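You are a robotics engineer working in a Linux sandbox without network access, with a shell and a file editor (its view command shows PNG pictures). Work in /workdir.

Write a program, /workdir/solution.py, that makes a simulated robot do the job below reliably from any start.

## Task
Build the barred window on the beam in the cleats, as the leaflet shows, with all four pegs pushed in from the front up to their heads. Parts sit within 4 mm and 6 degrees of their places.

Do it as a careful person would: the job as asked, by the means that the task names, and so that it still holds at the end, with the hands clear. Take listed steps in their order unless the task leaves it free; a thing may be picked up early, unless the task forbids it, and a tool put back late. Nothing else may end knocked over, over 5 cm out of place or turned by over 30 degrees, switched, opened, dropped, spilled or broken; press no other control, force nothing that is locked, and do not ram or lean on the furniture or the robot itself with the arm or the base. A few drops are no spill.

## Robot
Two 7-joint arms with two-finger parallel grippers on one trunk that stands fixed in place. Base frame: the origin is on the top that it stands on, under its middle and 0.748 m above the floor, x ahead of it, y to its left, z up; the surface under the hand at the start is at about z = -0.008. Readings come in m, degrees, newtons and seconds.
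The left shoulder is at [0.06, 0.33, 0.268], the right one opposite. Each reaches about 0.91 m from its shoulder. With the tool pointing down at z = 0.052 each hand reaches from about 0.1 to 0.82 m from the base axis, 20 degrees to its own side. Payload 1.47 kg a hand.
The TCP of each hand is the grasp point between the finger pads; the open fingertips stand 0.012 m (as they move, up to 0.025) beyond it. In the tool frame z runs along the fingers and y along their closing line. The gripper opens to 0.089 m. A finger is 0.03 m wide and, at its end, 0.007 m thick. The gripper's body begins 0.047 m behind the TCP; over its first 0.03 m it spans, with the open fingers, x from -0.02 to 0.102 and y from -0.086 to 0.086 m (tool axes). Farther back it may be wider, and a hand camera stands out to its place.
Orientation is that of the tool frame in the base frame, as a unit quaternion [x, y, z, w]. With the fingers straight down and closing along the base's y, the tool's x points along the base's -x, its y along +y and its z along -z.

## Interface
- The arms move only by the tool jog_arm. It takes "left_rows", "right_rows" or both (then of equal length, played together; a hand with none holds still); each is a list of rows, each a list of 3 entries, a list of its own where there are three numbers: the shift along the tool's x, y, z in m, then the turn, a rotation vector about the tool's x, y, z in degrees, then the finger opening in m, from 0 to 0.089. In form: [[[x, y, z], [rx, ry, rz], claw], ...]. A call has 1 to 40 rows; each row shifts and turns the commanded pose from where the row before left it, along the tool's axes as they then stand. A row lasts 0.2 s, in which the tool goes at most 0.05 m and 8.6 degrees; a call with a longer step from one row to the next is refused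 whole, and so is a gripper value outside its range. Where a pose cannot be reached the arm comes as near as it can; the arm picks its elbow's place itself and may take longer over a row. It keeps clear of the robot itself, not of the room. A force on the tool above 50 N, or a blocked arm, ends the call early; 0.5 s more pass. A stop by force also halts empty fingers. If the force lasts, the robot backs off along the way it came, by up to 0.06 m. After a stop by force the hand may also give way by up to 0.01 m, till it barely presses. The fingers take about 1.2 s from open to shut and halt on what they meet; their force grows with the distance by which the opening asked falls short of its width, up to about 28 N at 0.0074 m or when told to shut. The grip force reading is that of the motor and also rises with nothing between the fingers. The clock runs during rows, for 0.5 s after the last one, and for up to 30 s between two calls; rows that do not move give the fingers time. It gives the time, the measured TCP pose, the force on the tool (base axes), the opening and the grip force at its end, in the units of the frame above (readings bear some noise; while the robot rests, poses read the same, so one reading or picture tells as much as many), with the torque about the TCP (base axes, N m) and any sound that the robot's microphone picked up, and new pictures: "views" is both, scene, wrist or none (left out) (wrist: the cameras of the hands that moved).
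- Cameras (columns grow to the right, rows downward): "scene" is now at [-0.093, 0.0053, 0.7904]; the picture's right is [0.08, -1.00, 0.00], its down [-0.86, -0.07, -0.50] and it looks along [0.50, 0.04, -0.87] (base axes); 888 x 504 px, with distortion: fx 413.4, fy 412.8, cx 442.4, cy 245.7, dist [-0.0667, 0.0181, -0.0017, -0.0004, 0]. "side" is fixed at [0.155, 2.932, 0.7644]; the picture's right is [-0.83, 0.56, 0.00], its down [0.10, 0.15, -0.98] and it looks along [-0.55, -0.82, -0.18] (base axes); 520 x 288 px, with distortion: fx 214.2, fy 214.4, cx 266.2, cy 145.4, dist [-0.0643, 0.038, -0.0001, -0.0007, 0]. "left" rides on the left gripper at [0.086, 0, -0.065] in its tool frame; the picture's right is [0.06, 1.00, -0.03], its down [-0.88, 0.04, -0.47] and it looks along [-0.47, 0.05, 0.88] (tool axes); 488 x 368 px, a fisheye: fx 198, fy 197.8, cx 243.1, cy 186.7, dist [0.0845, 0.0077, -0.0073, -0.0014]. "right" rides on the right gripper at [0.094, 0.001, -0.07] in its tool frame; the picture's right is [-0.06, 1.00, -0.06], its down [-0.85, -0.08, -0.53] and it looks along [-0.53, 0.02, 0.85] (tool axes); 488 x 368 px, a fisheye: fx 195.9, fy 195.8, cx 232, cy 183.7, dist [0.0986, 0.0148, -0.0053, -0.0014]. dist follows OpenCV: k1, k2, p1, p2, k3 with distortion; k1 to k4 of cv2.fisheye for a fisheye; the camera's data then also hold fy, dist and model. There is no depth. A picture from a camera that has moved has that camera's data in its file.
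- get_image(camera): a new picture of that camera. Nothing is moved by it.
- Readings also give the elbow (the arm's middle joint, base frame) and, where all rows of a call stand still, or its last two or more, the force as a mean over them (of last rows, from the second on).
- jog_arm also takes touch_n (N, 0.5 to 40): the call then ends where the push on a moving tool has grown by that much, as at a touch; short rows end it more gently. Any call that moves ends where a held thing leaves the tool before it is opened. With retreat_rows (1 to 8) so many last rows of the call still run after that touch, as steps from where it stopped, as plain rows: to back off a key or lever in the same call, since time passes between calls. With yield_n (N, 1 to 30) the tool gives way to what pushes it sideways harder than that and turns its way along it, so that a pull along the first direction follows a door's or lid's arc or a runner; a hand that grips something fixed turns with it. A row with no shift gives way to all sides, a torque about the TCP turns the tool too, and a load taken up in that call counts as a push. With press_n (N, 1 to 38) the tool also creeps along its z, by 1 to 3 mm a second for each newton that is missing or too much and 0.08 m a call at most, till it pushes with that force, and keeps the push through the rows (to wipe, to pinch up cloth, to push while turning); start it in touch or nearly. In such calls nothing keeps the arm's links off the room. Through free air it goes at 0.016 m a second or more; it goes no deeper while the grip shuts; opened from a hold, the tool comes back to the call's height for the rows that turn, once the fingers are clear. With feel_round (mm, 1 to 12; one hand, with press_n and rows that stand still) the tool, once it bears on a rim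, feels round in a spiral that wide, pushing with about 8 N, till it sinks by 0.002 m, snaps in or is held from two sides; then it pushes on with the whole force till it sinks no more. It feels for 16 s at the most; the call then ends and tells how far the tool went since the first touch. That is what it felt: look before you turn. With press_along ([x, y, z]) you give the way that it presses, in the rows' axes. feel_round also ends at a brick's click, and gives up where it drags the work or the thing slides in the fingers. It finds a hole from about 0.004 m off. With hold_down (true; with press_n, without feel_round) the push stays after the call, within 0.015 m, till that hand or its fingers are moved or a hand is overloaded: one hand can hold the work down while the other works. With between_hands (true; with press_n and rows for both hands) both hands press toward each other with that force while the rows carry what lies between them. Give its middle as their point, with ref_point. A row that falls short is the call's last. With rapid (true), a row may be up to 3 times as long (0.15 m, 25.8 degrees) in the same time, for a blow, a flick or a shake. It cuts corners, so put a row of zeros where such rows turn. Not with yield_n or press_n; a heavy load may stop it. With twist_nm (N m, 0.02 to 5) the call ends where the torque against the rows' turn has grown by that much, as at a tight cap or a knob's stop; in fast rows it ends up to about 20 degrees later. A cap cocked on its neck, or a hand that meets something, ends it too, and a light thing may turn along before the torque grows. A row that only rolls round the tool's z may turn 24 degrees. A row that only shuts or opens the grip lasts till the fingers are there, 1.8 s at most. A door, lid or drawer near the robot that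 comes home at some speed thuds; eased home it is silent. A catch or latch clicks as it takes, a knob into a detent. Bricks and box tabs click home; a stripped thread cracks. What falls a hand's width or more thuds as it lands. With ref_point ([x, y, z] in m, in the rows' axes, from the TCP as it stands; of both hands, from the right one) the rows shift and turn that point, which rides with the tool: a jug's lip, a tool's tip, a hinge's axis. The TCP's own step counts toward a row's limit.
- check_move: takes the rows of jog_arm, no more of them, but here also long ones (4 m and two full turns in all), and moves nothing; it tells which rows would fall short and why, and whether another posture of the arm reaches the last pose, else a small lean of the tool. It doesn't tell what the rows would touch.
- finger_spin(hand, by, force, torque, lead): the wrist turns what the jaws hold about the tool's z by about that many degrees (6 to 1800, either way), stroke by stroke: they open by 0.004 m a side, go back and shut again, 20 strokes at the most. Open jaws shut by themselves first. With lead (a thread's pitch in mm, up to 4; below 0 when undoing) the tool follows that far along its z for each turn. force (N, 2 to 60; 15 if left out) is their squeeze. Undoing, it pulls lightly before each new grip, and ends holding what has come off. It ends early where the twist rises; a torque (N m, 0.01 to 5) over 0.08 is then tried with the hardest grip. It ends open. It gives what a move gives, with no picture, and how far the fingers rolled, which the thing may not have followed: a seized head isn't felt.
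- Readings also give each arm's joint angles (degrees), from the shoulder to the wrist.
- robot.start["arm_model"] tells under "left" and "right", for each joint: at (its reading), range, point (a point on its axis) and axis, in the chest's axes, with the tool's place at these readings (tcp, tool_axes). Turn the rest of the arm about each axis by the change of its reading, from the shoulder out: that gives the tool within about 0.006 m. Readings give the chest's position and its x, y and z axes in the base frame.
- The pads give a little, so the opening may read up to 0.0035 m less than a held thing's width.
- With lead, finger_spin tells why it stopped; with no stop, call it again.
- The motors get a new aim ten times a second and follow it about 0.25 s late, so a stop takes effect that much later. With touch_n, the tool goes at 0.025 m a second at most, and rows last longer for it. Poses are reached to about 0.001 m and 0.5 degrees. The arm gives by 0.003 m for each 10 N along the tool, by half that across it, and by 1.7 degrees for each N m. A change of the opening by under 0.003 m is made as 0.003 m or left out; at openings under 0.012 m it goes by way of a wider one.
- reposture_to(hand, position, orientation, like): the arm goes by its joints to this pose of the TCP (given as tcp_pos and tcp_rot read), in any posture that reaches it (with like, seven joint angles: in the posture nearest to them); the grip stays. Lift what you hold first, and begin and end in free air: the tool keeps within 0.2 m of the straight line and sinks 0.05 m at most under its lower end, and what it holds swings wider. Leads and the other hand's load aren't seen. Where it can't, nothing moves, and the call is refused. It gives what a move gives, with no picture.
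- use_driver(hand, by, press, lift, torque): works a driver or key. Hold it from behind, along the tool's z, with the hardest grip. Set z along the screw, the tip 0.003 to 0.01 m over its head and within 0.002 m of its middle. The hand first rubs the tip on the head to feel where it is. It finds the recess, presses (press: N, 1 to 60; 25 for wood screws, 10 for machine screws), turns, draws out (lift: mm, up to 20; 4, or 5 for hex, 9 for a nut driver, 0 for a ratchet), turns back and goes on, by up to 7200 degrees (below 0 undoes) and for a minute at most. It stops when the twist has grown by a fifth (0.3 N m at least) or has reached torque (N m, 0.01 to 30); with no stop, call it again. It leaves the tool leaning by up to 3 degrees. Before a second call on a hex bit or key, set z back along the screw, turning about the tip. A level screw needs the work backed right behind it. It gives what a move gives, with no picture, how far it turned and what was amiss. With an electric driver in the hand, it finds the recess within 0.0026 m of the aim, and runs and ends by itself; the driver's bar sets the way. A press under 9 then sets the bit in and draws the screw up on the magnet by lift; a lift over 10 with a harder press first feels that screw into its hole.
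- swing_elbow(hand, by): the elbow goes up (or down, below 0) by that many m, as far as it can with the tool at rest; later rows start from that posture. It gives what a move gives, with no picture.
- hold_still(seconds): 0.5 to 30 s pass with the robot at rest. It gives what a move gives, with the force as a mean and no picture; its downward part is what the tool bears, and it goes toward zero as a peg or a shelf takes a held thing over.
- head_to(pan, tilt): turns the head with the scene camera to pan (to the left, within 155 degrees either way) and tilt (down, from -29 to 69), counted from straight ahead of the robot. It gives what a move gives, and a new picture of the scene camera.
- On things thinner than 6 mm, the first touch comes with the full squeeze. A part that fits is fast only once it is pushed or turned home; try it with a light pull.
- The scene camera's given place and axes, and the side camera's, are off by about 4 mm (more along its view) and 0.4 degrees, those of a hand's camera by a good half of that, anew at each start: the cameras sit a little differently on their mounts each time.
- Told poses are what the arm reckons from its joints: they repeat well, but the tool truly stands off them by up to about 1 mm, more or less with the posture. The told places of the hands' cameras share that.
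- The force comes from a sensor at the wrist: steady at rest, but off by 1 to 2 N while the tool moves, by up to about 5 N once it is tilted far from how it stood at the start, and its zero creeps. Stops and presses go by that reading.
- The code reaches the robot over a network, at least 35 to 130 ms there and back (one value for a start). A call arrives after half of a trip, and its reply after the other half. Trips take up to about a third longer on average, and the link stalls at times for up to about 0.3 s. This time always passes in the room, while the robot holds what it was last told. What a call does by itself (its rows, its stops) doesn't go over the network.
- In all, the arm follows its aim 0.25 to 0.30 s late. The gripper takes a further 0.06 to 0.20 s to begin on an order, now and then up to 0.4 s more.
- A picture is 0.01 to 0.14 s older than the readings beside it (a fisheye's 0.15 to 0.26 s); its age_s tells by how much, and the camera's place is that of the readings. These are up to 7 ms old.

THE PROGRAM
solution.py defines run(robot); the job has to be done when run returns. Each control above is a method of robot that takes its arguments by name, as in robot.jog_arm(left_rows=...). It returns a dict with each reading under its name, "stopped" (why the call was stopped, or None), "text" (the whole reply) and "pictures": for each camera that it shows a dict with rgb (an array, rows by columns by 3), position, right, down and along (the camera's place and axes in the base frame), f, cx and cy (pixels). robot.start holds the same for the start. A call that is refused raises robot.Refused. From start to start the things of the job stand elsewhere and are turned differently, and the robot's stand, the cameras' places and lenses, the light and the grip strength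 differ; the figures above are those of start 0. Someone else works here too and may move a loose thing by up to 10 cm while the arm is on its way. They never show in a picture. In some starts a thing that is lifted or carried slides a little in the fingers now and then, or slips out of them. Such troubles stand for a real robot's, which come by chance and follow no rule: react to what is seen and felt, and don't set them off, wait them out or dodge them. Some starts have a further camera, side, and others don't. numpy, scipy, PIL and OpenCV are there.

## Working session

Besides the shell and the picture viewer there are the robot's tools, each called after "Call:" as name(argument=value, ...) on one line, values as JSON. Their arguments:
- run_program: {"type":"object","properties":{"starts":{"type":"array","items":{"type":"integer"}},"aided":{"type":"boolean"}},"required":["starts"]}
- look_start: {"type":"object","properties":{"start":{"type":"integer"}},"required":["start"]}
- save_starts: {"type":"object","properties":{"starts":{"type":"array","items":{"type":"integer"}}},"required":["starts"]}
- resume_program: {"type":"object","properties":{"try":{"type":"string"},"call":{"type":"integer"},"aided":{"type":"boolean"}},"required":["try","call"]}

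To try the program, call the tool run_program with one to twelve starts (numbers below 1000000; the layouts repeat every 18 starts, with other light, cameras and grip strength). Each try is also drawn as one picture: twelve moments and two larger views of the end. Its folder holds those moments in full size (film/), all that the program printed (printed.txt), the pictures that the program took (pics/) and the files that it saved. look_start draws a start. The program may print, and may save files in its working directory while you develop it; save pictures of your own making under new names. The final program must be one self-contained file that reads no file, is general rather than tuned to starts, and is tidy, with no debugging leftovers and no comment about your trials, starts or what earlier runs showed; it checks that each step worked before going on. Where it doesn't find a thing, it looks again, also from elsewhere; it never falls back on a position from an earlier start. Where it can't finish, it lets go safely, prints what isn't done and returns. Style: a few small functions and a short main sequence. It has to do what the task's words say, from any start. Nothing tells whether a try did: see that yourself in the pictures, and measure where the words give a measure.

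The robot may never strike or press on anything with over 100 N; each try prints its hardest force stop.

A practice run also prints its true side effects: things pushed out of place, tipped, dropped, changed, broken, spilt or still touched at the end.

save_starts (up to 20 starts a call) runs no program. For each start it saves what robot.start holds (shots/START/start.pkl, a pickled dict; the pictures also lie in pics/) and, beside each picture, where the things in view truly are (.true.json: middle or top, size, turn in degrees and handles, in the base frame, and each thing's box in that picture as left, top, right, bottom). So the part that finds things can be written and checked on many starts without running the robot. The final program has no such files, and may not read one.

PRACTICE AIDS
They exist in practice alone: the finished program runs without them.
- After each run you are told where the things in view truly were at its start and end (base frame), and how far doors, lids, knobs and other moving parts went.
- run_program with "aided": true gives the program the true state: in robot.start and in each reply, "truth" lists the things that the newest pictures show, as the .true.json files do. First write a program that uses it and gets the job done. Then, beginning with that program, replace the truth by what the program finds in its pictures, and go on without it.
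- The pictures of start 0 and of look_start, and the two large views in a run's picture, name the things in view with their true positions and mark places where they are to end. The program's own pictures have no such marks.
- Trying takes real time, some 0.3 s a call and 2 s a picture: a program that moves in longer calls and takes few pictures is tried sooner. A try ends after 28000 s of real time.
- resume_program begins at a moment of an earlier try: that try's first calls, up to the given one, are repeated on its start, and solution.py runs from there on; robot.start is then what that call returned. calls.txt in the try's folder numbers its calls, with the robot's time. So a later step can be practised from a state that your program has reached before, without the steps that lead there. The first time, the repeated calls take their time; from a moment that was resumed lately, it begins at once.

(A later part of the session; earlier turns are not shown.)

```bash
cd /workdir && wc -l src/*.py dev/* && cat src/a_geom.py src/b_kin.py src/c_shapes.py
```

```text
   136 src/a_geom.py
    87 src/b_kin.py
   159 src/c_shapes.py
   246 src/d_vision.py
   109 src/e_arm.py
   183 src/f_site.py
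   145 src/g_survey.py
   121 src/h_plan.py
   206 src/i_work.py
   134 src/k_main.py
    37 dev/arm0.py
    58 dev/base.py
     3 dev/build.sh
     3 dev/ev.sh
    83 dev/hook.py
     3 dev/lg.sh
    37 dev/lib.py
    61 dev/meas.py
    16 dev/mont.py
     7 dev/resume.sh
     7 dev/show.py
    22 dev/survey_run.py
    30 dev/truth.py
    31 dev/v0.py
  1924 total
"""Builds the barred window: posts, bars, collars and straps, top beam, pegs.

Parts are found by matching edge models to the hand cameras' pictures. Poses are 4x4 matrices in the
base frame. The window's frame lies under the middle of the bottom beam: x to the right along it,
y to the back, z up.
"""
from collections import namedtuple
from contextlib import suppress
from functools import cached_property
from itertools import product

import cv2
import numpy as np
from scipy.ndimage import maximum_filter1d
from scipy.spatial.transform import Rotation

X, Y, Z = np.eye(3)
CORNERS = np.array(list(product((-1.0, 1.0), repeat=3)))
NO_BOXES = np.zeros((0, 4, 4))
RANDOM = np.random.default_rng(0)


class Trouble(Exception):
    """A step did not work as planned."""


class NoWay(Trouble):
    """No free way or reachable pose was found."""


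# ---------------------------------------------------------------- poses and boxes

def best(scored):
    """The item with the highest score, which is its first entry; (0, None) where there is none."""
    return max(scored, key=lambda item: item[0], default=(0, None))


def unit(v):
    return v / (np.sqrt((v * v).sum(-1, keepdims=True)) + 1e-12)


def pose(position=(0, 0, 0), rotation=np.eye(3)):
    position, rotation = np.asarray(position, float), np.asarray(rotation, float)
    out = np.zeros(np.broadcast_shapes(position.shape[:-1], rotation.shape[:-2]) + (4, 4))
    out[..., :3, :3], out[..., :3, 3], out[..., 3, 3] = rotation, position, 1
    return out


def shift(x=0.0, y=0.0, z=0.0):
    return pose((x, y, z))


def turn(axis, degrees):
    return pose(rotation=Rotation.from_rotvec(np.multiply.outer(np.radians(degrees), axis)).as_matrix())


def twist(v):
    """The pose made of a shift v[:3] and a rotation vector v[3:]."""
    return pose(v[..., :3], Rotation.from_rotvec(v[..., 3:].reshape(-1, 3)).as_matrix().reshape(*v.shape[:-1], 3, 3))


def inverse(T):
    R = np.swapaxes(T[..., :3, :3], -1, -2)
    return pose(-(R @ T[..., :3, 3:])[..., 0], R)


def tidy(T):
    """The same pose without the rounding errors in its rotation."""
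    return pose(T[:3, 3], Rotation.from_matrix(T[:3, :3]).as_matrix())


def carry(T, points):
    return points @ np.swapaxes(T[..., :3, :3], -1, -2) + T[..., None, :3, 3]


def rotvec(R):
    return Rotation.from_matrix(R[..., :3, :3]).as_rotvec()


def apart(A, B):
    """Distance in m and angle in degrees between two poses."""
    return np.linalg.norm(A[:3, 3] - B[:3, 3]), np.degrees(np.linalg.norm(rotvec(inverse(A) @ B)))


def lean(axis):
    """Degrees between a direction and straight up."""
    return np.degrees(np.arccos(np.clip(axis[..., 2], -1, 1)))


def densify(way, step=0.045, angle=8.0):
    """Evenly spaced poses along a way, without its first one."""
    out = []
    for A, B in zip(way, way[1:]):
        distance, degrees = apart(A, B)
        count = int(max(distance / step, degrees / angle)) + 1
        share = np.arange(1, count + 1)[:, None] / count
        out.append(pose(A[:3, 3] + share * (B[:3, 3] - A[:3, 3]),
                        A[:3, :3] @ Rotation.from_rotvec(share * rotvec(inverse(A) @ B)).as_matrix()))
    return np.concatenate(out)


def box(x, y, z):
    """A box with these spans, as the matrix that maps the cube from -1 to 1 onto it."""
    spans = np.array([x, y, z], float)
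    return pose(spans.mean(1), np.diag(np.abs(spans[:, 1] - spans[:, 0]) / 2))


def box_parts(boxes):
    half = np.linalg.norm(boxes[..., :3, :3], axis=-2)
    return boxes[..., :3, 3], boxes[..., :3, :3] / half[..., None, :], half


def clearance(groups, fixed, enough=0.03):
    """For each group of boxes, its least gap to the fixed boxes, by separating axes."""
    ca, Ra, ha = box_parts(groups.reshape(-1, 4, 4))
    cb, Rb, hb = box_parts(fixed)
    reach_a, reach_b = (np.abs(Ra) @ ha[..., None])[..., 0], (np.abs(Rb) @ hb[..., None])[..., 0]
    i, j = np.nonzero((np.abs(ca[:, None] - cb) - reach_a[:, None] - reach_b).max(-1) < enough)
    A, B = Ra[i].transpose(0, 2, 1), Rb[j].transpose(0, 2, 1)
    crossed = np.cross(A[:, :, None], B[:, None]).reshape(-1, 9, 3) + 1e-6 * Z
    axes = np.concatenate([A, B, unit(crossed)], 1)
    gaps = (np.abs(axes @ (cb[j] - ca[i])[..., None]) - np.abs(axes @ Ra[i]) @ ha[i][..., None]
            - np.abs(axes @ Rb[j]) @ hb[j][..., None]).max((1, 2), initial=-1)
    least = np.full(len(groups), enough)
    np.minimum.at(least, i // groups.shape[1], gaps)
    return least


def hidden(eye, points, boxes, slack=0.002):
    """Which points lie behind one of the boxes, as seen from the eye."""
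    to_cube = np.linalg.inv(boxes)[:, :3].astype(np.float32)
    origin, ray = to_cube @ np.float32([*eye, 1])[:, None], to_cube[..., :3] @ np.float32(points - eye).T + 1e-9
    low, high = (-1 - origin) / ray, (1 - origin) / ray
    enter, leave = np.minimum(low, high).max(1), np.maximum(low, high).min(1)
    end = 1 - slack / np.linalg.norm(points - eye, axis=1)
    return ((enter < leave) & (enter > 0) & (enter < end)).any(0)


# ---------------------------------------------------------------- arm kinematics

class Chain:
    """Kinematics of one arm, for many postures at once (angles in radians)."""

    def __init__(self, model, chest):
        self.rest = np.radians(model["at"])
        self.low, self.high = np.radians(model["range"]).T
        self.points = carry(chest, np.array(model["point"]))
        self.axes = unit(np.array(model["axis"])) @ chest[:3, :3].T
        self.tool = chest @ tidy(pose(model["tcp"], np.transpose(model["tool_axes"])))
        self.shoulder = self.points[0]

    def forward(self, q):
        """The tool's poses, and a point on each joint's axis with that axis."""
        T, points, axes = np.tile(np.eye(4), (len(q), 1, 1)), [], []
        for point, axis, angle in zip(self.points, self.axes, (q - self.rest).T):
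            points.append(T[:, :3, :3] @ point + T[:, :3, 3])
            axes.append(T[:, :3, :3] @ axis)
            R = Rotation.from_rotvec(angle[:, None] * axis).as_matrix()
            T = T @ pose(point - R @ point, R)
        return T @ self.tool, np.stack(points, 1), np.stack(axes, 1)

    def boxes(self, q):
        """Boxes round the upper arm, the forearm and the wrist."""
        _, points, axes = self.forward(q)
        start, end, across = points[:, [1, 3, 5]], points[:, [3, 5, 6]], axes[:, [3, 3, 5]]
        start[:, 0] += 0.4 * (end - start)[:, 0]
        along, (wide, deep) = unit(end - start), np.array([[0.11, 0.08, 0.05], [0.065, 0.06, 0.04]])[..., None]
        return pose((start + end) / 2, np.stack(
            [wide * across, deep * np.cross(along, across), (end - start) / 2 + 0.8 * deep * along], -1))

    def strain(self, q):
        """How awkward postures are: joints near their ends, the elbow swung out or stretched."""
        room = np.minimum(q - self.low, self.high - q)
        return ((np.maximum(0, 1 - room / 0.4) ** 2).sum(-1) + 0.5 * q[..., 2] ** 2 + 0.1 * q[..., 4] ** 2
                + np.maximum(0, 1 - (q[..., 3] - 0.4) / 0.5) ** 2)

    def solve(self, q, goals, rounds, relax=0.0):
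        """Damped least-squares steps toward the goals; gives the postures and how far they miss."""
        low, high = self.low + 0.06, self.high - 0.06
        for left in range(rounds, -1, -1):
            T, points, axes = self.forward(q)
            error = np.hstack([goals[..., :3, 3] - T[:, :3, 3], 0.25 * rotvec(goals @ inverse(T))])
            if not left:
                return q, np.linalg.norm(error, axis=1)
            J = np.concatenate([np.cross(axes, T[:, None, :3, 3] - points), 0.25 * axes], 2).transpose(0, 2, 1)
            wish = np.zeros_like(q)
            if relax and left > 4:
                slope = (self.strain(q[:, None] + 1e-3 * np.eye(7)) - self.strain(q)[:, None]) / 1e-3
                wish = np.clip(-relax * slope, -0.2, 0.2)
            for _ in range(2):
                rest = error[..., None] - J @ wish[..., None]
                step = wish + (J.transpose(0, 2, 1) @ np.linalg.solve(
                    J @ J.transpose(0, 2, 1) + 1e-4 * np.eye(6), rest))[..., 0]
                J = J * ~(((q <= low) & (step < 0)) | ((q >= high) & (step > 0)))[:, None]
            q = np.clip(q + step / np.maximum(1, np.abs(step).max(1, keepdims=True) / 0.4), low, high)

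    def postures(self, goals):
        """For each goal, easy postures with the wrist wound either way, and their strain (inf: no reach).

        Close to the shoulder, the wrist may have to be turned over.
        """
        goals = np.repeat(goals, 2, 0)
        away = goals[:, :3, 3] - 0.25 * goals[:, :3, 2] - self.shoulder
        q, strain, todo = np.zeros((len(goals), 7)), np.full(len(goals), np.inf), np.ones(len(goals), bool)
        for bend in ((-10, 0, 110, 0, 70), (-10, 0, 160, 140, -25), (-10, 0, 160, -140, -25)):
            seeds = np.radians([(0, *bend, wound) for wound in (-100, 100)] * (len(goals) // 2))
            seeds[:, 0] = np.arctan2(away[:, 1], away[:, 0]) * np.sign(self.axes[0, 2])
            q[todo], miss = self.solve(seeds[todo], goals[todo], 26, relax=0.25)
            strain[todo] = np.where(miss < 0.001, self.strain(q[todo]), np.inf)
            todo = np.isinf(strain) & (np.linalg.norm(away, axis=1) < 0.24)
            if not todo.any():
                break
        return q.reshape(-1, 2, 7), strain.reshape(-1, 2)

    def follow(self, q, way):
        """The postures along a way from posture q, or None where the arm would fall short."""
        trail = [q[None]]
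        for goal in densify(way, 0.05, 12):
            q, miss = self.solve(trail[-1], goal, 3)
            if miss[0] > 0.002:
                return None
            trail.append(q)
        return np.concatenate(trail)


# ---------------------------------------------------------------- the kit
# An edge sample is a row of: point, tangent, the normals of its two faces, and a radius. With a radius,
# the point lies on the axis of a round thing and stands for that thing's outline.

def samples(points, tangents, face_a, face_b, radius=0.0):
    columns = np.broadcast_arrays(points, tangents, face_a, face_b)
    return np.column_stack([*columns, np.broadcast_to(radius, len(points))])


def line(a, b, face_a, face_b, radius=0.0):
    a, b = np.array(a, float), np.array(b, float)
    count = int(np.sqrt(np.linalg.norm(b - a)) * 30) + 1
    return samples(a + (np.arange(count)[:, None] + 0.5) / count * (b - a), unit(b - a), face_a, face_b, radius)


def block_edges(solid):
    centre, _, half = box_parts(solid)
    rows = []
    for (u, v, w), i, j in product([(X, Y, Z), (Y, Z, X), (Z, X, Y)], SIDES, SIDES):
        middle = centre + half * (i * v + j * w)
        rows.append(line(middle - half * u, middle + half * u, i * v, j * w))
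    return np.vstack(rows)


def rod_edges(a, b, radius):
    return np.vstack([line(a, b, 0 * X, 0 * X, side * radius) for side in SIDES])


def ring_edges(centre, normal, radius, hole=True, count=10):
    angles = (np.arange(count)[:, None] + 0.5) * 2 * np.pi / count
    radial = np.cos(angles) * X + np.sin(angles) * np.cross(normal, X)
    return samples(centre + radius * radial, np.cross(normal, radial), normal, normal if hole else radial)


def oblong_edges(centre, normal, x, y):
    corners = [centre + i * x * X + j * y * Y for i, j in ((1, 1), (-1, 1), (-1, -1), (1, -1))]
    return np.vstack([line(a, b, normal, normal) for a, b in zip(corners, corners[1:] + corners[:1])])


SIDES = (-1, 1)
BAR_X = 0.043 * (np.arange(6) - 2.5)
POST_X = 0.165


def beam_shape(half, face, back):
    """A beam with its holes in the face at this height."""
    solid, out = box((-half, half), (-0.025, 0.025), (face, back)), np.sign(face - back) * Z
    edges = [block_edges(solid)] + [ring_edges(x * X + face * Z, out, 0.006) for x in BAR_X]
    edges += [oblong_edges(i * POST_X * X + face * Z, out, 0.0127, 0.0087) for i in SIDES]
    edges += [ring_edges(i * POST_X * X + j * 0.025 * Y + face * Z - 0.016 * out, j * Y, 0.0042)
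              for i, j in product(SIDES, SIDES)]
    return edges, [solid]


def post_shape():
    solids = [box((-0.018, 0.018), (-0.025, 0.025), (-0.075, 0.075))]
    solids += [box((-0.0125, 0.0125), (-0.0085, 0.0085), (k * 0.075, k * 0.105)) for k in SIDES]
    edges = [block_edges(solids[0])] + [oblong_edges(k * 0.105 * Z, k * Z, 0.0103, 0.0063) for k in SIDES]
    edges += [line((i * 0.0125, j * 0.0085, k * 0.076), (i * 0.0125, j * 0.0085, k * 0.101), i * X, j * Y)
              for i, j, k in product(SIDES, repeat=3)]
    edges += [ring_edges(j * 0.0085 * Y + k * 0.091 * Z, j * Y, 0.0044, count=6) for j, k in product(SIDES, SIDES)]
    return edges, solids


def bar_shape():
    edges = [rod_edges(0 * Z, k * 0.092 * Z, 0.006) for k in SIDES]
    edges += [ring_edges(k * 0.096 * Z, k * Z, 0.004, hole=False, count=16) for k in SIDES]
    return edges, [box((-0.006, 0.006), (-0.006, 0.006), (-0.096, 0.096))]


def collar_shape():
    edges = [rod_edges(-0.022 * Z, 0.022 * Z, 0.01)]
    edges += [ring_edges(k * 0.022 * Z, k * Z, 0.01, hole=False, count=14) for k in SIDES]
    edges += [ring_edges(k * 0.022 * Z, k * Z, 0.007, count=6) for k in SIDES]
    return edges, [box((-0.01, 0.01), (-0.01, 0.01), (-0.022, 0.022))]


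def strap_shape():
    solid = box((-0.128, 0.128), (-0.0125, 0.0125), (-0.003, 0.003))
    return [block_edges(solid)] + [ring_edges(x * X + k * 0.003 * Z, k * Z, 0.0068)
                                   for x, k in product(BAR_X, SIDES)], [solid]


def peg_shape():
    solids = [box(*[(-0.008, 0.008)] * 3), box((-0.004, 0.004), (0.008, 0.056), (-0.004, 0.004))]
    return [block_edges(solids[0]), rod_edges(0.009 * Y, 0.028 * Y, 0.004), rod_edges(0.028 * Y, 0.046 * Y, 0.004),
            rod_edges(0.0505 * Y, 0.0515 * Y, 0.0032)], solids


SHAPES = {kind: (np.vstack(edges), np.array(solids)) for kind, (edges, solids) in {
    "beam": beam_shape(0.225, 0.04, 0), "top beam": beam_shape(0.205, -0.02, 0.02), "post": post_shape(),
    "bar": bar_shape(), "collar": collar_shape(), "strap": strap_shape(), "peg": peg_shape()}.items()}

UPRIGHT, LYING = np.eye(4), turn(Y, 90)
RESTS = {"post": [UPRIGHT, LYING, LYING @ turn(Z, 90)], "bar": [UPRIGHT, LYING], "collar": [UPRIGHT, LYING, LYING],
         "strap": [UPRIGHT], "top beam": [UPRIGHT], "peg": [turn(Z, 90)]}
TINTS = {  # log of brightness, of red over green and of green over blue, against the bench
    "post": (-0.2, 0.2, 0.15), "top beam": (-0.1, 0.17, 0.15), "bar": (0, -0.14, -0.12), "collar": (-1, -0.1, -0.18),
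    "strap": (-0.8, -0.12, -0.2), "peg": (0.4, -0.03, 0.2)}

FLOORS = np.array([box((-1.5, 1.5), (-1, 1), (-0.1, -0.009)), box((-0.437, 0.437), (-0.126, 0.2), (-0.05, 0))])
FURNITURE = np.array(
    [*FLOORS,                                                                                 # bench and board
     box((-1.5, 1.5), (0.48, 0.6), (0, 1)), box((0.785, 0.9), (-1, 1), (0, 1)),               # walls
     box((-0.415, -0.288), (-0.095, 0.095), (0, 0.04)),                                       # bar rack
     box((0.287, 0.422), (0.053, 0.113), (0, 0.028)),                                         # post rack
     box((-0.11, 0.11), (-0.077, -0.067), (0, 0.004))]                                        # peg rail
    + [box((i * 0.205, i * 0.238), (-0.039, 0.039), (0, 0.03)) for i in SIDES]                # cleats
    + [box((i * x, i * (x + 0.01)), (0.147, 0.183), (0, 0.014))                               # strap rests
       for i, x in product(SIDES, (0.061, 0.23))]
    + [box((x - 0.004, x + 0.004), (y - 0.004, y + 0.004), (0, 0.014))                        # collar pins
       for x, y in product((0.315, 0.385), (-0.015, -0.08))])


def leaflet(middle, half):
    return shift(middle, 0.24) @ turn(X, -27) @ box((-half, half), (0, 0.2), (0, 0.32))[None]


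class Part:
    """A part of the kit, at the kit's scale, where it is believed to be."""

    def __init__(self, kind, at, scale):
        self.kind, self.pose, self.scale = kind, at, scale

    @property
    def centre(self):
        return self.pose[:3, 3]

    @property
    def edges(self):
        return SHAPES[self.kind][0] * np.r_[[self.scale] * 3, [1] * 9, self.scale]

    @property
    def solids(self):
        return np.diag([self.scale] * 3 + [1]) @ SHAPES[self.kind][1]

    @property
    def corners(self):
        return carry(self.solids, CORNERS).reshape(-1, 3)

    def spine(self, count):
        """Points along the middle of the part."""
        spans = np.ptp(self.corners, axis=0)
        return np.linspace(self.corners.min(0), self.corners.max(0), 2 * count + 1)[1::2] * (spans == spans.max())

    def moved(self, to):
        return Part(self.kind, to, self.scale)

    def boxes(self):
        return self.pose @ self.solids

    def cores(self):
        """Boxes just inside the part, which hide what lies behind it."""
        slim = 0.65 if self.kind in ("bar", "collar") else 0.9
        half = box_parts(self.solids)[2]
        return self.boxes() * np.pad(np.where(half > 0.02, 1 - 0.001 / half, slim), ((0, 0), (0, 1)),
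                                     constant_values=1)[:, None]
```

```bash
cd /workdir && cat src/d_vision.py src/e_arm.py
```

```text
# ---------------------------------------------------------------- seeing

TINT_SPREAD = np.array([0.4, 0.06, 0.2])
NEAR, FAR = (3, 2, 1.5, 1.5), (6, 4, 3, 2, 1.5, 1.5)  # pixels within which edges are paired, round by round
BREEDING = (  # survivors, children of each, their scatter in m, edge map, edge samples
    (1000, 1, 0, 0, 24), (300, 10, 0.008, 0, 40), (120, 20, 0.007, 0, 60), (60, 30, 0.006, 0, 80),
    (30, 40, 0.005, 0, 100), (20, 50, 0.003, 0, 150), (10, 60, 0.0015, 1, 300))


class View:
    """A picture of a hand camera, with the boxes of the hands that stand in it."""

    def __init__(self, picture, arm, hands):
        self.picture, self.arm, self.hands = picture, arm, hands
        self.told = camera_pose(picture)
        smooth = cv2.GaussianBlur(picture["rgb"].astype(np.float32), (0, 0), 0.7)
        self.image = smooth + 1.5 * cv2.GaussianBlur(smooth - smooth.mean(2, keepdims=True), (0, 0), 0.7)
        tints = np.log(smooth + 4) @ np.float32([[1 / 3, 1, 0], [1 / 3, -1, 1], [1 / 3, 0, -1]])
        self.tints = tints - np.median(tints[20:-140:4, 60:-60:4], (0, 1))

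    @property
    def eye(self):
        return self.told @ twist(self.arm.camera_error)

    def pixels(self, local):
        """Where points given in the camera's frame appear, and whether they are in the picture."""
        lens, (k1, k2, k3, k4) = self.picture, map(float, self.picture["dist"])
        off_axis = np.sqrt(local[..., 0] ** 2 + local[..., 1] ** 2) + 1e-9
        angle = np.arctan2(off_axis, local[..., 2])
        square = angle * angle
        gain = angle * (1 + square * (k1 + square * (k2 + square * (k3 + square * k4)))) / off_axis
        u, v = lens["f"] * gain * local[..., 0] + lens["cx"], lens["fy"] * gain * local[..., 1] + lens["cy"]
        rows, columns = self.image.shape[:2]
        return np.stack([u, v], -1), (angle < 1.12) & (u > 4) & (v > 4) & (u < columns - 5) & (v < rows - 5)

    def project(self, points):
        return self.pixels(carry(inverse(self.eye), points))

    @cached_property
    def edge_maps(self):
        """How well an edge of each of eight directions stands out near each pixel: coarse, then fine."""
        dx, dy = (cv2.Sobel(self.image, -1, k, 1 - k, ksize=1) for k in (1, 0))
        light = cv2.blur(self.image.mean(2), (7, 7)) + 15
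        xx, xy, yy = (dx * dx).sum(2), (dx * dy).sum(2), (dy * dy).sum(2)
        strength, doubled = np.clip(np.sqrt(xx + yy) / light / 0.3 - 0.25, 0, 1), np.arctan2(-2 * xy, yy - xx)
        maps = np.dstack([strength * np.clip(2 * np.cos(doubled - k * np.pi / 4) - 0.8, 0, 1) for k in range(8)])
        near = [cv2.GaussianBlur(cv2.dilate(maps, np.ones((3, 3))), (0, 0), 2), cv2.GaussianBlur(maps, (0, 0), 0.7)]
        return np.array([100 * (level - cv2.blur(level, (25, 25))) for level in near]).astype(np.int8)

    def scores(self, edges, poses, level):
        """How well the edge samples lie on the picture's edges, for many poses."""
        local, edges = (inverse(self.eye) @ poses)[:, :3].astype(np.float32), edges.astype(np.float32)
        points, tangents, face_a, face_b = (
            np.moveaxis(np.moveaxis(local[..., :3], 1, 0) @ edges[:, k:k + 3].T, 0, -1) for k in (0, 3, 6, 9))
        points += local[:, None, :, 3]
        sight = -unit(points)
        facing = np.maximum((face_a * sight).sum(-1), (face_b * sight).sum(-1)) > 0.12
        if edges[:, 12].any():
            points, facing = points + edges[:, 12:] * unit(np.cross(tangents, sight)), facing | (edges[:, 12] != 0)
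        uv, inside = self.pixels(points)
        run, seen = self.pixels(points + 0.001 * tangents)[0] - uv, inside & facing
        direction = np.rint(np.arctan2(run[..., 1], run[..., 0]) * (8 / np.pi)).astype(int) & 7
        u, v = (np.rint(uv[..., k] * seen).astype(int) for k in (0, 1))
        return (self.edge_maps[level][v, u, direction] * seen).sum(1) / (facing.sum(1) + 3) / 100

    def likeness(self, part, poses):
        """How much of the part, in each pose, covers pixels of its own tint rather than the bench's."""
        uv, inside = self.project(carry(poses, part.spine(9)))
        u, v = (np.rint(uv[..., k] * inside).astype(int) for k in (0, 1))
        tint = np.array(TINTS[part.kind])
        return (inside * (1 + np.tanh((self.tints[v, u] - 0.6 * tint) @ (tint / TINT_SPREAD ** 2) / 2)) / 2).mean(-1)

    def sees(self, points, screens):
        return self.project(points)[1] & ~hidden(self.eye[:3, 3], points, np.vstack([self.hands, screens]), 0.01)

    def match(self, part, eye, cores, reach):
        """Pairs the part's visible edge samples with picture edges up to reach pixels off.

        Gives the points, each one's offset in pixels, that offset's slope in space, and the edge's strength.
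        """
        edges, own_eye = part.edges, (inverse(part.pose) @ eye)[:3, 3]
        sight = unit(own_eye - edges[:, :3])
        facing = np.maximum((edges[:, 6:9] * sight).sum(1), (edges[:, 9:12] * sight).sum(1)) > 0.12
        points = carry(part.pose, edges[:, :3] + edges[:, 12:] * unit(np.cross(edges[:, 3:6], sight)))
        uv, inside = self.pixels(carry(inverse(eye), points))
        seen = inside & (facing | (edges[:, 12] != 0)) & ~hidden(eye[:3, 3], points, np.vstack([cores, self.hands]))
        points, uv, tangents = points[seen], uv[seen], edges[seen, 3:6] @ part.pose[:3, :3].T
        if not seen.any():
            return points, np.zeros(0), points, np.zeros(0)
        flow = (self.pixels(carry(inverse(eye), points[:, None] + 1e-5 * np.eye(3)))[0] - uv[:, None]) / 1e-5
        along = unit((tangents[:, None] @ flow)[:, 0])
        across, steps = along[:, ::-1] * (1, -1), np.arange(-reach - 1, reach + 1.1, 0.5)
        lines = uv[:, None] + steps[:, None] * across[:, None]
        colours = sum(cv2.remap(self.image, (lines + k * along[:, None]).astype(np.float32), None, cv2.INTER_CUBIC)
                      for k in (-1, 0, 1)) / 3
        change = np.linalg.norm(colours[:, 2:] - colours[:, :-2], axis=2) / (colours.mean((1, 2))[:, None] + 15)
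        before, here, after = change[:, :-2], change[:, 1:-1], change[:, 2:]
        peaks = np.where((here >= before) & (here >= after), np.minimum(here / 0.2, 1.5), 0)
        pick = np.arange(len(uv)), np.argmax(peaks * np.exp(-(steps[2:-2] / reach) ** 2), 1)
        offsets = steps[2:-2][pick[1]] + ((before - after) / np.minimum(before - 2 * here + after, -1e-6))[pick] / 4
        return points, offsets, (flow @ across[..., None])[..., 0], np.clip(2 * peaks[pick] - 0.4, 0, 1)


def camera_pose(picture):
    return tidy(pose(picture["position"], np.column_stack([picture["right"], picture["down"], picture["along"]])))


def levers(frame, points, slopes):
    """How offsets change when the points are shifted along and turned about the frame's axes."""
    return np.hstack([slopes @ frame[:3, :3], np.cross(points - frame[:3, 3], slopes) @ frame[:3, :3]])


def spread(mm, degrees):
    return np.r_[np.broadcast_to(mm, 3) / 1000, np.radians(np.broadcast_to(degrees, 3))] + 1e-7


def fit(free, views, others=(), reaches=NEAR, calibrate=False, sway=1.0):
    """Moves parts onto the pictures' edges by least squares; gives the share of each one's edges that is seen.

    free lists (part, frame, spread): how far the part may shift along and turn about that frame's axes.
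    Each view may be off its told place, the more so with sway. To calibrate is to fit the kit's scale
    and the hand cameras' mounting errors too.
    """
    arms = list({view.arm.name: view.arm for view in views}.values()) if calibrate else []
    sigma = np.array([item[2] for item in free] + [sway * spread(0.4, 0.07)] * len(views)
                     + [spread(2.5, 0.3)] * len(arms) + [[0.05 if calibrate else 1e-7] * 6])
    state = np.zeros_like(sigma)
    for k, arm in enumerate(arms, len(free) + len(views)):
        state[k] = arm.camera_error
    first = [(part.pose, part.scale) for part, _, _ in free]
    for reach in reaches:
        cores = np.vstack([part.cores() for part in [item[0] for item in free] + list(others)])
        found = []
        for (i, (part, frame, _)), (j, view) in product(enumerate(free), enumerate(views, len(free))):
            eye = view.eye @ twist(state[j])
            points, offsets, slopes, strengths = view.match(part, eye, cores, reach)
            J = np.zeros((len(points),) + state.shape)
            J[:, i], J[:, j] = levers(frame, points, slopes), -levers(eye, points, slopes)
            J[:, -1, 0] = ((points - part.centre) * slopes).sum(1)
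            if calibrate:
                J[:, len(free) + len(views) + arms.index(view.arm)] = J[:, j]
            found.append((J.reshape(len(J), state.size), offsets, strengths, np.full(len(J), i)))
        J, offsets, strengths, owner = map(np.concatenate, zip(*found))
        misses = offsets
        for _ in range(5):
            weighted = J.T * strengths / (1 + (4 * misses / reach) ** 2) / 0.5 ** 2
            step = np.linalg.solve(weighted @ J + np.diag(sigma.ravel() ** -2),
                                   weighted @ offsets - (state / sigma ** 2).ravel())
            misses = offsets - J @ step
        state += step.reshape(state.shape)
        for (part, frame, _), (at, scale), change in zip(free, first, state):
            part.pose, part.scale = tidy(frame @ twist(change) @ inverse(frame) @ at), scale * (1 + state[-1, 0])
        for k, arm in enumerate(arms, len(free) + len(views)):
            arm.camera_error = state[k].copy()
    hits = strengths * (np.abs(misses) < 0.8)
    return [hits[owner == i].sum() / ((owner == i).sum() + 5) for i in range(len(free))]


def spot_beam(view, height=0.043, grain=0.0015):
    """The best match in a view for the beam's row of dark holes, as (score, beam)."""
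    grid = np.stack(np.meshgrid(np.arange(0.05, 0.7, grain), np.arange(-0.7, 0.7, grain), [height], indexing="ij"), -1)
    uv, inside = view.project(grid[:, :, 0])
    flat = np.log(np.abs(cv2.remap(view.image[..., 0], uv.astype(np.float32), None, cv2.INTER_LINEAR)) + 8)
    dark = cv2.GaussianBlur(cv2.morphologyEx(flat, cv2.MORPH_BLACKHAT, np.ones((17, 17))), (0, 0), 2.5) * inside
    blobs = np.argwhere((dark == cv2.dilate(dark, np.ones((13, 13)))) & (dark > 0.2))
    blobs = blobs[np.argsort(-dark[tuple(blobs.T)])[:400]]
    run = (blobs[None] - blobs[:, None]) / np.ptp(BAR_X)
    i, j = np.nonzero((np.abs(np.linalg.norm(run, axis=2) * grain - 0.96) < 0.13) & (run[..., 1] < 0))
    if not len(i):
        return 0, None
    middle, run = (blobs[i] + blobs[j]) / 2, run[i, j]

    def shade(xs, y=0.0):
        at = middle[:, None] + np.array(xs)[:, None] * run[:, None] + y * (run[:, ::-1] * (1, -1))[:, None]
        return cv2.remap(flat, at[..., ::-1].astype(np.float32), None, cv2.INTER_LINEAR)

    holes = np.r_[BAR_X, -POST_X, POST_X]
    around = np.min([shade(holes + 0.021), shade(holes - 0.021), shade(holes, 0.016), shade(holes, -0.016)], 0)
    scores = np.clip(around - shade(holes), -0.3, 0.6).mean(1)
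    k = np.argmax(scores)
    scale = np.linalg.norm(run[k]) * grain
    at = shift(*(grid[0, 0, 0, :2] + middle[k] * grain), height - 0.04 * scale)
    return scores[k], Part("beam", at @ turn(Z, np.degrees(np.arctan2(run[k, 1], run[k, 0]))), scale)


def ground(points, solids, highest=0.07):
    """The height of the topmost thing under each point, leaving out things that are higher than that."""
    heights, corners = np.full((1000, 1000), -1, np.float32), carry(solids, CORNERS)
    for solid in sorted(corners[corners[..., 2].max(1) < highest], key=lambda solid: solid[:, 2].max()):
        cv2.fillConvexPoly(heights, cv2.convexHull(np.int32(solid[:, :2] * 400 + 500)), solid[:, 2].max())
    cells = np.clip(np.int32(points * 400 + 500), 0, 999)
    return heights[cells[..., 1], cells[..., 0]]


def resting_poses(part, spots, solids, fallen):
    """Random poses in which a part might stand, lie or lean over these spots; a fallen one also steeply or high up."""
    rests = RANDOM.choice(RESTS[part.kind] + [turn(X, 90), turn(X, 180)] * fallen, len(spots))
    tilts = RANDOM.uniform(-25, 25, len(spots)) * RANDOM.choice([0, 0, 0.25, 1] + [2.5] * fallen, len(spots))
    poses = pose(spots * (1, 1, 0)) @ turn(Z, RANDOM.uniform(0, 360, len(spots))) @ turn(Y, tilts) @ rests
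    spine, foot = carry(poses, part.spine(21)), carry(poses, part.corners)[..., 2].min(1)
    under = np.where(RANDOM.random((len(spots), 1)) < 0.2 * fallen, ground(spine, solids, 0.25), ground(spine, solids))
    poses[:, 2, 3] = (under - spine[..., 2]).max(1) + spine[..., 2].min(1) - foot
    return poses


def best_views(views, points, screens, count):
    """Weights of the nearest views that show each point."""
    weights = np.array([view.sees(points, screens) / (0.6 + (np.linalg.norm(points - view.eye[:3, 3], axis=1) / 0.4) ** 2)
                        for view in views])
    return weights * (np.argsort(np.argsort(-weights, 0), 0) < count)


def search(part, poses, views, solids):
    """Breeds the guessed poses of a part toward those that the views support; gives the best distinct ones."""
    extent = part.corners.max(0)
    scatter = np.r_[1 + 30 * extent, 1 / np.sqrt((extent ** 2).sum() - extent ** 2)]
    for survivors, children, noise, level, count in BREEDING:
        shape = len(poses), children, 6
        steps = RANDOM.normal(0, noise, shape) * scatter * (RANDOM.random(shape) < 0.4)
        steps[:, 0] = 0
        centres, brood = poses[:, :3, 3], poses[:, None] @ twist(steps)
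        edges, totals = RANDOM.permutation(part.edges)[:count], np.zeros(brood.shape[:2])
        weights = best_views(views, centres, solids if children > 1 else NO_BOXES, 4 + 2 * level)
        for view, weight in zip(views, weights):
            if weight.any():
                tried = brood[weight > 0].reshape(-1, 4, 4)
                scores = view.scores(edges, tried, level) + 0.3 * view.likeness(part, tried)
                totals[weight > 0] += weight[weight > 0, None] * scores.reshape(-1, children)
        order = np.argsort(-totals.max(1) / (weights.sum(0) + 0.5))
        poses = brood[order, totals.argmax(1)[order]]
        cells = np.hstack([np.floor(poses[:, :3, 3] / (0.01 + extent.max() / 10)), np.abs(poses[:, 2, :3]) > 0.7])
        poses = poses[np.sort(np.unique(cells, axis=0, return_index=True)[1])[:2 * survivors]]
        poses = poses[clearance(poses[:, None] @ part.solids, solids, 0.0) > -0.004 - noise][:survivors]
    return [Part(part.kind, at, part.scale) for at in poses]


def confirm(part, views, others, freedom, reaches=NEAR):
    """Fits a part in the views that show it best; tells how sure it is that the part is there."""
    weights = best_views(views, part.centre[None], np.vstack([other.cores() for other in others]), 6)[:, 0]
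    views = [view for view, weight in zip(views, weights) if weight]
    if not views:
        return 0
    support = fit([(part, *freedom)], views, others, reaches)[0]
    return support * (0.5 + 0.5 * np.mean([view.likeness(part, part.pose) for view in views]))


# ---------------------------------------------------------------- the robot

WIDE = 0.089
DOWN = turn(Y, 180)
MAST = np.array([box((-0.05, 0.05), (-0.05, 0.05), (-0.02, 0.078)), box((-0.03, 0.075), (-0.027, 0.027), (0.078, 0.1)),
                 turn(Y, -8) @ box((-0.04, 0.03), (-0.027, 0.027), (0.1, 0.85))]
                + [box((-0.03, 0.14), (k * 0.262, k * 0.398), (-0.02, 0)) for k in SIDES])
COLUMN = np.array([turn(Z, yaw) @ box((-r, r), (-0.55 * r, 0.55 * r), z) for yaw in (0, 60, 120)
                   for r, z in ((0.062, (-0.27, -0.25)), (0.046, (-0.27, 0)), (0.066, (-0.08, 0.07)))])


def fingertip(opening):
    """How far the fingertips stand beyond the TCP."""
    return np.sqrt(0.055 ** 2 - (opening / 2 - 0.009) ** 2) - 0.03


class Arm:
    """An arm with its gripper and camera: aim is the commanded pose of the tool, pose the measured one."""

    def __init__(self, robot, name):
        start = robot.start
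        self.robot, self.name = robot, name
        self.chain = Chain(start["arm_model"][name], pose(start["chest position"], np.transpose(start["chest axes"])))
        self.column = pose(self.chain.shoulder) @ COLUMN
        self.read(start)
        self.aim, self.claw = self.pose, min(self.opening, WIDE)
        self.mount, self.camera_error = inverse(self.pose) @ camera_pose(start["pictures"][name]), np.zeros(6)
        self.load, self.hold = None, None

    def read(self, reply):
        position, rotation, force, self.opening, joints = (
            reply[f"{self.name}_{key}"] for key in ("tcp_pos", "tcp_rot", "wrist_force", "opening", "joint angles"))
        self.pose = pose(position, Rotation.from_quat(rotation).as_matrix())
        self.force, self.q = np.array(reply.get(f"{self.name}_mean force", force)), np.radians(joints)

    def picture(self):
        picture = self.robot.get_image(camera=self.name)["pictures"][self.name]
        self.pose = camera_pose(picture) @ inverse(self.mount)
        return picture

    def hand(self, opening):
        """Boxes round the hand, in the tool's frame."""
        side, tip = opening / 2, fingertip(opening)
        boxes = [box((-0.022, 0.034), (-0.052, 0.052), (-0.08, -0.047)),
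                 box((-0.039, 0.039), (-0.052, 0.052), (-0.29, -0.08)),
                 box((-0.062, 0.07), (-0.018, 0.018), (-0.125, -0.078)),
                 self.mount @ box((-0.015, 0.015), (-0.015, 0.015), (-0.03, 0.002))]
        for k in SIDES:
            boxes += [box((-x, x), (k * side, k * (side + y)), z) for x, y, z in (
                (0.016, 0.007, (tip - 0.042, tip)), (0.012, 0.013, (tip - 0.042, tip - 0.01)),
                (0.016, 0.026, (tip - 0.058, tip - 0.038)), (0.008, 0.056 - 0.14 * opening, (-0.085, tip - 0.052)))]
        return np.array(boxes)

    def boxes(self, q=None):
        """Boxes round the whole arm with its load, now or in the given postures."""
        q = self.q[None] if q is None else q
        riding = np.vstack([self.hand(self.opening), self.hold @ self.load.solids if self.load else NO_BOXES])
        return np.vstack([self.column, *self.chain.boxes(q), *(self.chain.forward(q)[0][:, None] @ riding)])

    def rows(self, goals):
        steps = inverse(np.vstack([self.aim[None], goals[:-1]])) @ goals
        return [[step[:3, 3].tolist(), np.degrees(rotvec(step)).tolist(), self.claw] for step in steps]

    def move(self, *way, step=0.045, rest=0, **options):
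        """Takes the tool along a way, then rests for so many rows. Tells whether it got to the end."""
        goals = densify([self.aim, *way, *way[-1:] * rest], step)
        for chunk in np.array_split(goals, (len(goals) + 39) // 40):
            reply = self.robot.jog_arm(**{f"{self.name}_rows": self.rows(chunk)}, **options)
            self.read(reply)
            distance, degrees = apart(self.pose, chunk[-1])
            kept_turn = degrees < 1.5 and (not reply["stopped"] or apart(self.aim, chunk[-1])[1] < 0.01)
            self.aim = pose((self.pose if reply["stopped"] or distance > 0.003 else chunk[-1])[:3, 3],
                            (chunk[-1] if kept_turn else self.pose)[:3, :3])
            if reply["stopped"] or distance > 0.012 or degrees > 2.5:
                return False
        return True

    def glide(self, *way, **options):
        """A move through free air."""
        if not self.move(*way, **options):
            raise Trouble("the arm was stopped on its way")

    def feel(self, by, force, step=0.003):
        """Shifts the tool slowly till it meets that force. Tells whether it got to the end."""
        return self.move(pose(by) @ self.aim, step=step, touch_n=force)

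    def grip(self, opening):
        self.claw = float(opening)
        self.move(self.aim)

    def would_reach(self, way):
        """Whether the robot itself finds nothing amiss with a way."""
        reply = self.robot.check_move(**{f"{self.name}_rows": self.rows(np.array(way))})
        return f"{self.name} hand would fall short" not in reply

    def reposture(self, q):
        """Goes by the joints to a posture; tells whether the robot agreed to."""
        goal = self.chain.forward(q[None])[0][0]
        try:
            self.read(self.robot.reposture_to(hand=self.name, position=goal[:3, 3].tolist(), like=np.degrees(q).tolist(),
                                              orientation=Rotation.from_matrix(goal[:3, :3]).as_quat().tolist()))
        except self.robot.Refused:
            return False
        self.aim = goal if apart(goal, self.pose)[0] < 0.005 else self.pose
        if self.aim is not goal:
            raise Trouble("the arm was stopped on its way")
        return True
```

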